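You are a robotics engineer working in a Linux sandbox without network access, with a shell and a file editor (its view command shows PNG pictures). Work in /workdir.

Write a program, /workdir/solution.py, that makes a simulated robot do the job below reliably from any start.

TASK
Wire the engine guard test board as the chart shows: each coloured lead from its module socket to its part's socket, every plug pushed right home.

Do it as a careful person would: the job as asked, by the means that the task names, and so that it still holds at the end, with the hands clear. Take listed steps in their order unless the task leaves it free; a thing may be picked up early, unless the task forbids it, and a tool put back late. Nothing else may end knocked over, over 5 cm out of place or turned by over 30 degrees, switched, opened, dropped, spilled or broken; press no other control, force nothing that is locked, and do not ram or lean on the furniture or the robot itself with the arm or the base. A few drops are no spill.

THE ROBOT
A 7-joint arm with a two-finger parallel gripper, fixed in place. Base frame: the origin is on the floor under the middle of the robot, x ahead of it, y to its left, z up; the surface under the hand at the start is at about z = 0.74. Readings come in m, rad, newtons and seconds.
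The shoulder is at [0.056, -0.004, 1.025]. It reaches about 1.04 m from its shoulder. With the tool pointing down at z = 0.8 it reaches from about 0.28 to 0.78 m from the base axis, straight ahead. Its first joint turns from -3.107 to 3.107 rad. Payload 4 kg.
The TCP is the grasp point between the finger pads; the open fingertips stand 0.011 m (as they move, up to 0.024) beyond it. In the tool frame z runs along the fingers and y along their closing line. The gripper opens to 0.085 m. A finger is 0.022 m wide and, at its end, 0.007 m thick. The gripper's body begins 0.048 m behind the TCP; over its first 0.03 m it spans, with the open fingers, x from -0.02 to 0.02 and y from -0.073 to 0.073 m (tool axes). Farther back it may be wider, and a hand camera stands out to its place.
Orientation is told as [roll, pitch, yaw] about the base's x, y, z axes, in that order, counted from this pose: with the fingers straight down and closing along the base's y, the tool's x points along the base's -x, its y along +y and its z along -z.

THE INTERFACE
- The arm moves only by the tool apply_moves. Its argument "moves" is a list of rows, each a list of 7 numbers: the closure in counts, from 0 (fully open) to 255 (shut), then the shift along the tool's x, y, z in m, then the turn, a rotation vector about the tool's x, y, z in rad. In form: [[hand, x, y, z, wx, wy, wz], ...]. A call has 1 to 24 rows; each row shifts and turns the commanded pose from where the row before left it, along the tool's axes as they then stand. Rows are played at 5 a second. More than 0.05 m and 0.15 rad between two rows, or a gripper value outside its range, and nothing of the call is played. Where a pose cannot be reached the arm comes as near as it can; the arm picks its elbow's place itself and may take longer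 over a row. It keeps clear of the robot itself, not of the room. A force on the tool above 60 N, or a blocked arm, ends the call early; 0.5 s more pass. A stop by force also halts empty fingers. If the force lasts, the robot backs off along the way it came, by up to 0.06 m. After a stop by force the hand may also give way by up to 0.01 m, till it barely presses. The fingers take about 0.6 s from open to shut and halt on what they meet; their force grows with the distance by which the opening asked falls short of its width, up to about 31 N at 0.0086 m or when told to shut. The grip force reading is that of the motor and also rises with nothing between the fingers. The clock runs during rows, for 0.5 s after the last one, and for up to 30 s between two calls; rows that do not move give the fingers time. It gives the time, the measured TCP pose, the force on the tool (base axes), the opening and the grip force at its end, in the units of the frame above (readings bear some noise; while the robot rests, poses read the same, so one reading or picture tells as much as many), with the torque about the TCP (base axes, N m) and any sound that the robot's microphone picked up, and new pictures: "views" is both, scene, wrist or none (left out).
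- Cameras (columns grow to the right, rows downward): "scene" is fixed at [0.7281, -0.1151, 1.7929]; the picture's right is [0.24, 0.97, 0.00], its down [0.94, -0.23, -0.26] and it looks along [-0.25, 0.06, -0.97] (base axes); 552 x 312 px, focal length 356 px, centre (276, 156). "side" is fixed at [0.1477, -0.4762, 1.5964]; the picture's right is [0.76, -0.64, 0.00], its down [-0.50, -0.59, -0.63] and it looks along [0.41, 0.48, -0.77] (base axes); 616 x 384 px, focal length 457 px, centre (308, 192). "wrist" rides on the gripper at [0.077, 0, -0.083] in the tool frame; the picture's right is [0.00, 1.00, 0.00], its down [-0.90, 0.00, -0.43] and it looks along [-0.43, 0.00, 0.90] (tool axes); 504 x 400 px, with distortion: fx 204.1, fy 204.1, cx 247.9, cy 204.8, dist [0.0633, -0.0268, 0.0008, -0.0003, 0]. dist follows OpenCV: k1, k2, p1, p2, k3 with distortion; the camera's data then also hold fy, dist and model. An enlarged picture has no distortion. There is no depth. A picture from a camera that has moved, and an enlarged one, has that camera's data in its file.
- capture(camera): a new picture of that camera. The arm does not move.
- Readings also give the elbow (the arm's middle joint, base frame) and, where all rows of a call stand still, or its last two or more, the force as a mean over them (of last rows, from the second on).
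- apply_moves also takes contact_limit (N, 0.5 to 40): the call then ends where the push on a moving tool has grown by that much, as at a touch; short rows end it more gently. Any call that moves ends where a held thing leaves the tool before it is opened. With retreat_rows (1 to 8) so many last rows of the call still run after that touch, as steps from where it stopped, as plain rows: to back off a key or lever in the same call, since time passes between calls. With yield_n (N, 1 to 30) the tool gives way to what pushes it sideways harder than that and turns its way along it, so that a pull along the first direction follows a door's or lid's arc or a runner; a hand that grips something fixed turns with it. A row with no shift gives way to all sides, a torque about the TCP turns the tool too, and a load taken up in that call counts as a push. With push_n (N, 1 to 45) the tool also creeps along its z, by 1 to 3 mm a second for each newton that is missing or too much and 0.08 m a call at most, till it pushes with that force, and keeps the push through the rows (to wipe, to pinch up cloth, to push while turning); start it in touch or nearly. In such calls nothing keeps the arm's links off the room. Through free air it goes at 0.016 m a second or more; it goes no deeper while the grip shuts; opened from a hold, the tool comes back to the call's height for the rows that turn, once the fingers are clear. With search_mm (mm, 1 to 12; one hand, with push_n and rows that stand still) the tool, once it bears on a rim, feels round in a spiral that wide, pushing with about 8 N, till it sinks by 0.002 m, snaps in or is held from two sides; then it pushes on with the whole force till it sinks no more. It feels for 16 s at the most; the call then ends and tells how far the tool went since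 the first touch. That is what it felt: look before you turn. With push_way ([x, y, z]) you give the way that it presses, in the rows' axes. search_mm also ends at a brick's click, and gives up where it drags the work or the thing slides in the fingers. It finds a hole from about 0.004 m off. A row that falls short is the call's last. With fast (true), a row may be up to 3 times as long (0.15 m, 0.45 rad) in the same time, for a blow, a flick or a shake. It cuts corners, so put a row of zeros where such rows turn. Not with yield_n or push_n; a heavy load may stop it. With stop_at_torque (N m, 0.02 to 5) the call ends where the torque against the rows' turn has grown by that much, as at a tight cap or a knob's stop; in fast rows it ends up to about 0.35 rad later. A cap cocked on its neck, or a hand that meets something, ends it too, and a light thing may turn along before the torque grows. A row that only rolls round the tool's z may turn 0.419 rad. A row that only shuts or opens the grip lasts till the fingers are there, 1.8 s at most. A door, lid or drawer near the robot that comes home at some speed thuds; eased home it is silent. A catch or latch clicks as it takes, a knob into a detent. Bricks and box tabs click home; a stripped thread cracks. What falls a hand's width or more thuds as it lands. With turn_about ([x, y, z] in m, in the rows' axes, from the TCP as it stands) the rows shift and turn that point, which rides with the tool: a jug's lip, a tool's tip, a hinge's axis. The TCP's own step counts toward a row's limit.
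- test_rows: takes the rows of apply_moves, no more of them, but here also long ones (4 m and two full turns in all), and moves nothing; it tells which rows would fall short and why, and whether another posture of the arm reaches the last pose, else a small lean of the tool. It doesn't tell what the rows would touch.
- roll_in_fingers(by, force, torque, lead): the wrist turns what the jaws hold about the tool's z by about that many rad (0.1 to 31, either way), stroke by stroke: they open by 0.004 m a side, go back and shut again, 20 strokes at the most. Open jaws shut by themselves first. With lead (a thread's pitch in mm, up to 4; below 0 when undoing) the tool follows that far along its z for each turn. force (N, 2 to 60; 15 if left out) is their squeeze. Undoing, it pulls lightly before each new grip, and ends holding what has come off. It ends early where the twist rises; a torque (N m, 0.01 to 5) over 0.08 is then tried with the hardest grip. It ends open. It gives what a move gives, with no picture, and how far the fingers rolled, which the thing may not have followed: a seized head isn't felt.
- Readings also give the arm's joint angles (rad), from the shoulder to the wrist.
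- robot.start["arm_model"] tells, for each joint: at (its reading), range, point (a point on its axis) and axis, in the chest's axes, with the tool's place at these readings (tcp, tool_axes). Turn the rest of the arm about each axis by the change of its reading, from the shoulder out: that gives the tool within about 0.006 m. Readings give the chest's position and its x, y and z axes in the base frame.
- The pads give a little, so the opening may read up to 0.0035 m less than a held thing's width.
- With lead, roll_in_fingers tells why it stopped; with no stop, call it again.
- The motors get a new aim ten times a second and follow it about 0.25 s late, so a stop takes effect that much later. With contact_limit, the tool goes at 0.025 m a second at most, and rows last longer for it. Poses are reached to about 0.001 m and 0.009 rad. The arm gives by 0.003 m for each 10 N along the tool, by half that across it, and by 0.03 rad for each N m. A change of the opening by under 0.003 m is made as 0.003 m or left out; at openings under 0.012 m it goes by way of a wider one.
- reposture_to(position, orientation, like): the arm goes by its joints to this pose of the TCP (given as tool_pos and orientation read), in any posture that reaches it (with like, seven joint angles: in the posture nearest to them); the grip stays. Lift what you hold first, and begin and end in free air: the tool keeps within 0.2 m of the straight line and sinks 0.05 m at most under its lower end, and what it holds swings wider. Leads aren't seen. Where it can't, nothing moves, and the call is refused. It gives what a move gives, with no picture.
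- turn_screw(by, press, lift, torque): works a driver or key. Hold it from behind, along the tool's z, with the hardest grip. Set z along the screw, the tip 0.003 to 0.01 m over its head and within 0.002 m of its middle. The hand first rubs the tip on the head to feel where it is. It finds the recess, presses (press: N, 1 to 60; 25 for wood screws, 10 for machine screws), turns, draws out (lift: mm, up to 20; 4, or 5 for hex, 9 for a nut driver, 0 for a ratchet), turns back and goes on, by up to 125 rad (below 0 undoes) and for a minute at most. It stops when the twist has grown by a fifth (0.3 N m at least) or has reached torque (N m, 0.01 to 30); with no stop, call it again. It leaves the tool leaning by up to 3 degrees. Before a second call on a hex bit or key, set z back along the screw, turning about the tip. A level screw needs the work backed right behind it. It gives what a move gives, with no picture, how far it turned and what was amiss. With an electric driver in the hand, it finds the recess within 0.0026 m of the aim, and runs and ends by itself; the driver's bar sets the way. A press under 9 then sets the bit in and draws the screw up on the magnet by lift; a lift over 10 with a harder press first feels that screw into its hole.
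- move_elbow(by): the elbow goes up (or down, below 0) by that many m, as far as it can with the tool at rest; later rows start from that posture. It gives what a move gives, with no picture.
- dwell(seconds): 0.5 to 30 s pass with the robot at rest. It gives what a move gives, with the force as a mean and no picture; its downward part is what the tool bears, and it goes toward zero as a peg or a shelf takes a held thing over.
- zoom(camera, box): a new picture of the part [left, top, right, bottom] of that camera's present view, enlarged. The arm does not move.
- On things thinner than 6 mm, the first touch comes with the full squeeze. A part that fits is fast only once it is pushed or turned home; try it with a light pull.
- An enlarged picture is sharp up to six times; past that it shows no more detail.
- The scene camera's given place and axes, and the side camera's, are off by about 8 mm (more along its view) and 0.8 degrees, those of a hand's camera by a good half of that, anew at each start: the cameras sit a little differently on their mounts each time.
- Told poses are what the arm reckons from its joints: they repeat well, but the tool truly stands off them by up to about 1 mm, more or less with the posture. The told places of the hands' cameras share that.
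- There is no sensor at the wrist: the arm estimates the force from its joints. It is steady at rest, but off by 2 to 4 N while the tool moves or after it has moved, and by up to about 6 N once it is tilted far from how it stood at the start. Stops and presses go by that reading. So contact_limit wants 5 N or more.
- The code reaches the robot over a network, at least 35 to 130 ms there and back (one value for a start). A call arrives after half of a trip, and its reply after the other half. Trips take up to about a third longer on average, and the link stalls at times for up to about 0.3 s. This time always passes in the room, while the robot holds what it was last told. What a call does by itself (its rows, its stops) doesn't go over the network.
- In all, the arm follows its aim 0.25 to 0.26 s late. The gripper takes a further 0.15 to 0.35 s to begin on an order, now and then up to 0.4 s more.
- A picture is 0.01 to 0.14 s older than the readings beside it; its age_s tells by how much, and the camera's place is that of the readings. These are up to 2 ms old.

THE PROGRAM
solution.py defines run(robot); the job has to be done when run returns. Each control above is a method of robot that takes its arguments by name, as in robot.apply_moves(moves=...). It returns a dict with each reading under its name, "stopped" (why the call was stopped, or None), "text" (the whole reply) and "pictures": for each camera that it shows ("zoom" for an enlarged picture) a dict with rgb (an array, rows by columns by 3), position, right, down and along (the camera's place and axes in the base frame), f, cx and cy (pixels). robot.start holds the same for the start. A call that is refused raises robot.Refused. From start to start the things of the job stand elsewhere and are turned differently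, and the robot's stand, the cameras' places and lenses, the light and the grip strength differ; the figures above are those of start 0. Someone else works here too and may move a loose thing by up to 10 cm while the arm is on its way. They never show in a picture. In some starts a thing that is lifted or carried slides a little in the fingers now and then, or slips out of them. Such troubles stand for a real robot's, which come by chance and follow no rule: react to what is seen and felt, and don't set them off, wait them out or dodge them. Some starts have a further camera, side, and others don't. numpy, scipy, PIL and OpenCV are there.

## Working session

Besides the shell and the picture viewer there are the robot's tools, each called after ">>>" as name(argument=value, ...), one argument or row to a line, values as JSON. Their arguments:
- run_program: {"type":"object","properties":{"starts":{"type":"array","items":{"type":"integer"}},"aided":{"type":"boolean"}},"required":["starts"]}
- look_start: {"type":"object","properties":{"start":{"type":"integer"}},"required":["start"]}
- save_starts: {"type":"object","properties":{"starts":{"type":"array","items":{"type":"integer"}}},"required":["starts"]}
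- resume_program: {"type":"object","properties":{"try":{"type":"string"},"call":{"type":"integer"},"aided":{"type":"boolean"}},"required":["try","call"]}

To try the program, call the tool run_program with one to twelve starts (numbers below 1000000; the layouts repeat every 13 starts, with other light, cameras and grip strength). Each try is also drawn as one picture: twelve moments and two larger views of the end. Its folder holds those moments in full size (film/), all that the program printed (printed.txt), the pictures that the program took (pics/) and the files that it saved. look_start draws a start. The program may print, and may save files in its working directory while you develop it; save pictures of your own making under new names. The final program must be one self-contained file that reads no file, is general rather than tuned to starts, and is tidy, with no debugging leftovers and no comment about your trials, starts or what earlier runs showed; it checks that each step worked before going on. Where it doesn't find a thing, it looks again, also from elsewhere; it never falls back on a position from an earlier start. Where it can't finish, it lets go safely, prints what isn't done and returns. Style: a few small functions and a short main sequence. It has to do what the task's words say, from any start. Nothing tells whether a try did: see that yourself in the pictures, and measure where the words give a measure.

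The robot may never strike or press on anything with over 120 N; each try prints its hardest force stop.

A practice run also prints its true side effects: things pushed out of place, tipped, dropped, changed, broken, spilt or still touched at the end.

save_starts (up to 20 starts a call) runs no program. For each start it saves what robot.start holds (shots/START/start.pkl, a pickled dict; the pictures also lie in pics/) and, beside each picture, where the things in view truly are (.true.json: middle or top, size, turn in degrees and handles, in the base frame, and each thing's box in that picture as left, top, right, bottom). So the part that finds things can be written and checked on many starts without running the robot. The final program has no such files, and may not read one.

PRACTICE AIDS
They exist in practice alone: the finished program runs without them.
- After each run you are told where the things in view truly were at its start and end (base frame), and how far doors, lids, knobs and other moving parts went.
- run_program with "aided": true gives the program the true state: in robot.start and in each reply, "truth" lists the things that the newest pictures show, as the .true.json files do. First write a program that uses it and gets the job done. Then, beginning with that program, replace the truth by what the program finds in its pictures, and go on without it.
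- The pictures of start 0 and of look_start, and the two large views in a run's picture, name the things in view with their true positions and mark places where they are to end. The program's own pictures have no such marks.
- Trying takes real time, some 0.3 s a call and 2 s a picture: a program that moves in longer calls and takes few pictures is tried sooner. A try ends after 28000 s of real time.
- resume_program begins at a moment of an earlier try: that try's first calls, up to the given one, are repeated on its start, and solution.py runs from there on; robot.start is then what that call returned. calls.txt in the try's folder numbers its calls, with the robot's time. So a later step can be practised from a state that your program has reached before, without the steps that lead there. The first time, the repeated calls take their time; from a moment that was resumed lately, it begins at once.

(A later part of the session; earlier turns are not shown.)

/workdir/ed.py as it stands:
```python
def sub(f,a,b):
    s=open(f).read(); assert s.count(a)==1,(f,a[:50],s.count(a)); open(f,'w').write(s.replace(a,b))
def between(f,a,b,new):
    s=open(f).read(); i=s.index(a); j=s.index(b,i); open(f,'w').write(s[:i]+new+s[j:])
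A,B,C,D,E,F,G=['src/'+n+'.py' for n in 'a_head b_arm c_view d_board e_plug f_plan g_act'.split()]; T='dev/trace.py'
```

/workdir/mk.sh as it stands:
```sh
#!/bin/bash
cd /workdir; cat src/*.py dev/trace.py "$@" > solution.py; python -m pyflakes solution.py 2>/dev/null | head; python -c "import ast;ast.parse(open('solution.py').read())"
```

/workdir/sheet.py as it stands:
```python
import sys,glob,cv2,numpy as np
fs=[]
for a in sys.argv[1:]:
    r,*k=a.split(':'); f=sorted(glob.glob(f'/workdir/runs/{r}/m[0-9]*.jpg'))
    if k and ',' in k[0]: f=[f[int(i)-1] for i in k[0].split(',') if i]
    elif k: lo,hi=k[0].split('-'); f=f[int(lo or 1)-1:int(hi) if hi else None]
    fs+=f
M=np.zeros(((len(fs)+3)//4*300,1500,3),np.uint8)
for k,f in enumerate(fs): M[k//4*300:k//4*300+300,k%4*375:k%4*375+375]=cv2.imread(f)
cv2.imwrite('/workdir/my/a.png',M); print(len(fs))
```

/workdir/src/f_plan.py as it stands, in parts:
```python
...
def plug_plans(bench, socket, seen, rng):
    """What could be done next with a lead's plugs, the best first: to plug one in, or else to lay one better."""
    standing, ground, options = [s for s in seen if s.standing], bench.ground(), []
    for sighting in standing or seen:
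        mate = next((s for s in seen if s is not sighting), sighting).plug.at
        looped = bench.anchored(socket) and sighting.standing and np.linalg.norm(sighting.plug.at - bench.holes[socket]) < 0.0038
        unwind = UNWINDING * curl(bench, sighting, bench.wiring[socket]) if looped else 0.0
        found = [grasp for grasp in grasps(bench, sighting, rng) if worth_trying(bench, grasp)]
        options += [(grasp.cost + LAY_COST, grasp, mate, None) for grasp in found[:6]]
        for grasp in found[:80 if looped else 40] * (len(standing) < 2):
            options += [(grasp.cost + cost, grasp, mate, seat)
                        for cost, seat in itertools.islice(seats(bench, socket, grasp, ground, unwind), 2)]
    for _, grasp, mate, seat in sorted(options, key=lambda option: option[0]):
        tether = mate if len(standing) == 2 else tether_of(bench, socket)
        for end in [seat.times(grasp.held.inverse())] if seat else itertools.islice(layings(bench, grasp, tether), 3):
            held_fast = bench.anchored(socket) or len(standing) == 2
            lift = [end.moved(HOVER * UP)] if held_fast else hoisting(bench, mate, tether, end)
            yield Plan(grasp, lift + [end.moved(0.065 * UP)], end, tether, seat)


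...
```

View /workdir/my/a.png

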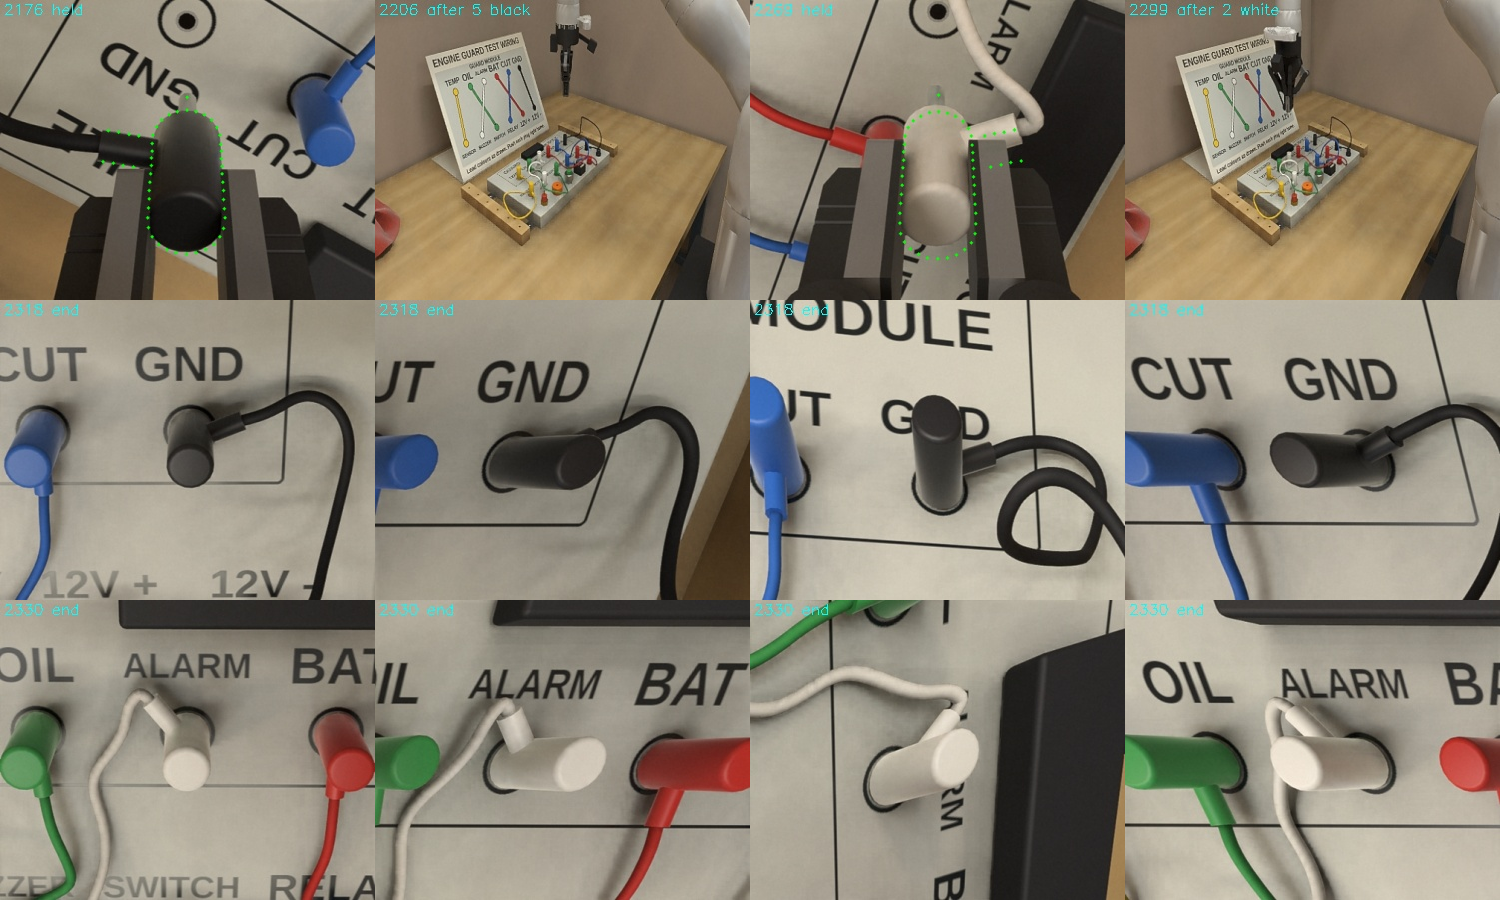

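```bash
cd /workdir; python - <<'E'
from ed import *
sub(F,"bench.holes[socket]) < 0.0038","bench.holes[socket]) < 0.02")
E
./mk.sh dev/res.py
```

```text
(no output)
```

>>> resume_program(
  try="019_start33",
  call=937,
)

```text
start 33: the program ran to its end; ended at 1719 s after 74 calls; force stops 1, the hardest at 60 N; side effects: none; picture: runs/022_start33/film.png
truly, at the start (base frame, m): green test lead middle [0.473, 0.246, 0.749]; green test plug middle [0.445, 0.189, 0.748], turned 174.0 degrees; green test plug middle [0.547, 0.177, 0.77], turned 90.0 degrees; black test lead middle [0.61, 0.256, 0.752]; black test plug middle [0.589, 0.177, 0.77], turned 90.0 degrees; black test plug middle [0.631, 0.177, 0.77], turned 90.0 degrees; blue test lead middle [0.71, 0.205, 0.755]; blue test plug middle [0.679, 0.135, 0.75], turned -124.0 degrees; blue test plug middle [0.775, 0.222, 0.746], turned 42.0 degrees; yellow test lead middle [0.543, -0.329, 0.758]; yellow test plug middle [0.505, -0.297, 0.77], turned -93.0 degrees; yellow test plug middle [0.535, -0.258, 0.749], turned 130.0 degrees; red test lead middle [0.611, -0.376, 0.752]; red test plug middle [0.589, -0.297, 0.77], turned -87.0 degrees; red test plug middle [0.631, -0.297, 0.77], turned -90.0 degrees; white test lead middle [0.714, -0.374, 0.75]
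truly, at the end (base frame, m): green test lead middle [0.407, 0.032, 0.763]; green test plug middle [0.283, 0.012, 0.747], turned 80.0 degrees; green test plug middle [0.545, -0.03, 0.775], turned 157.0 degrees; black test lead middle [0.406, -0.227, 0.757]; black test plug middle [0.277, -0.287, 0.748], turned 35.0 degrees; black test plug middle [0.546, -0.202, 0.775], turned -154.0 degrees; blue test lead middle [0.56, -0.141, 0.787]; blue test plug middle [0.62, -0.129, 0.775], turned -178.0 degrees; blue test plug middle [0.545, -0.09, 0.775], turned -155.0 degrees; yellow test lead middle [0.539, 0.061, 0.78]; yellow test plug middle [0.545, 0.082, 0.775], turned 160.0 degrees; yellow test plug middle [0.628, 0.059, 0.775], turned 48.0 degrees; red test lead middle [0.419, -0.204, 0.762]; red test plug middle [0.28, -0.214, 0.748], turned 0.0 degrees; red test plug middle [0.545, -0.145, 0.775], turned -168.0 degrees; white test lead middle [0.541, 0.035, 0.776]
plugged 9 clock 1718.7
```

```bash
cd /workdir; cut -c1-220 runs/022_start33/log.txt | head -40; python resume.py 019_start29 2569 1 4; ./mk.sh dev/res.py
```

```text
[1603] bench [ 0.6097 -0.0611  0.7703] [ 0.0024 -0.0029 -0.0077  0.0006 -0.0102  0.0007] ['yellow', 'green', 'white', 'red', 'blue', 'black', 'yellow', 'white', 'green', 'blue', 'red', 'black']
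[1612] == socket 0 yellow call 7
[1624]   examine yellow 15,115,14 4 15,115,1 tilt0 pin45 slv-179/0 standing
[1630]   curl 1.0
[1630]   plan insert  cost-16 at 15,113,38 lean0 spin-90 slant0 open0.03 sleeve50
[1652]    !  ['heard: pop'] F [-1.3, 0.9, -0.8] w 0.0137
[1656]   take True 0.0137 
[1666]   carry True 0.0137 13,116,102
[1678]   start_pin True 25/0/1 14/-1/2 13/2/1 12/4/2 11/7/1 7/4/0 6/7/2 6/0/0
[1692]    !  ['heard: snap'] F [-2.6, -0.6, 19.9] w 0.0
[1697]   press 0 True 20.2/0/2 5.3/13/5 4.2/15/3 3.9/18/3 3.5/21/3 -0.6/20/3 -0.6/25/5
[1697]   -> HOME
[1719] end
call 1521 plugged [8, 7, 6, 10, 11, 9, 3, 4, 5, 0, 2, 1]
```

>>> resume_program(
  try="019_start29",
  call=1521,
)

```text
start 29: the program ran to its end; ended at 2682 s after 74 calls; force stops 1, the hardest at 60 N; side effects: none; picture: runs/023_start29/film.png
truly, at the start (base frame, m): green test lead middle [0.541, 0.238, 0.749]; green test plug middle [0.466, 0.188, 0.746], turned 17.0 degrees; green test plug middle [0.535, 0.159, 0.77], turned 57.0 degrees; black test lead middle [0.611, 0.197, 0.766]; black test plug middle [0.597, 0.142, 0.747], turned -94.0 degrees; black test plug middle [0.63, 0.14, 0.75], turned 105.0 degrees; blue test lead middle [0.696, 0.137, 0.787]; blue test plug middle [0.71, 0.138, 0.746], turned -71.0 degrees; blue test plug middle [0.759, 0.126, 0.746], turned 146.0 degrees; yellow test lead middle [0.524, -0.389, 0.748]; yellow test plug middle [0.451, -0.334, 0.747], turned -73.0 degrees; yellow test plug middle [0.547, -0.297, 0.77], turned -91.0 degrees; red test lead middle [0.574, -0.327, 0.761]; red test plug middle [0.564, -0.264, 0.746], turned 107.0 degrees; red test plug middle [0.631, -0.297, 0.77], turned -90.0 degrees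; white test lead middle [0.687, -0.391, 0.748]
truly, at the end (base frame, m): green test lead middle [0.552, 0.037, 0.799]; green test plug middle [0.628, 0.013, 0.775], turned 50.0 degrees; green test plug middle [0.547, -0.028, 0.775], turned 132.0 degrees; black test lead middle [0.54, -0.223, 0.785]; black test plug middle [0.62, -0.174, 0.775], turned 175.0 degrees; black test plug middle [0.545, -0.202, 0.775], turned -157.0 degrees; blue test lead middle [0.551, -0.11, 0.784]; blue test plug middle [0.545, -0.09, 0.775], turned -159.0 degrees; blue test plug middle [0.62, -0.13, 0.775], turned -163.0 degrees; yellow test lead middle [0.518, 0.075, 0.792]; yellow test plug middle [0.62, 0.055, 0.775], turned 179.0 degrees; yellow test plug middle [0.545, 0.082, 0.775], turned 157.0 degrees; red test lead middle [0.532, -0.119, 0.791]; red test plug middle [0.62, -0.083, 0.775], turned 179.0 degrees; red test plug middle [0.545, -0.146, 0.775], turned -156.0 degrees; white test lead middle [0.549, 0.03, 0.788]
plugged 12 clock 2682.3
```

```bash
cd /workdir; cut -c1-220 runs/023_start29/log.txt | head -40; python resume.py 019_start26 2791 4 6; ./mk.sh dev/res.py
```

```text
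[2569] bench [ 0.6102 -0.0607  0.7704] [-0.0045 -0.0014 -0.0106  0.0027 -0.      0.0078] ['yellow', 'green', 'white', 'red', 'blue', 'black', 'yellow', 'white', 'green', 'blue', 'red', 'black']
[2579] == socket 1 green call 8
[2591]   examine green 15,69,14 4 15,69,2 tilt0 pin-40 slv-179/0 standing
[2597]   curl 1.0
[2597]   plan insert  cost-16 at 15,70,39 lean0 spin-130 slant0 open0.03 sleeve50
[2618]    !  ['heard: pop'] F [-1.2, 0.7, -1.6] w 0.0136
[2622]   take True 0.0136 
[2632]   carry True 0.0136 15,68,102
[2644]   start_pin True 25/1/1 13/1/2 13/3/3 12/6/4 8/5/2 7/6/2 6/9/4 6/2/1
[2655]    !  ['heard: snap'] F [-1.7, 1.3, 13.3] w 0.0
[2662]   press 1 True 19.7/0/1 4.9/15/3 4.0/17/2 -0.5/14/2 -0.5/17/3 -0.5/22/5 -0.5/25/6
[2662]   -> HOME
[2682] end
call 1678 plugged [8, 7, 6, 10, 11, 9, 0, 1, 3, 5]
```

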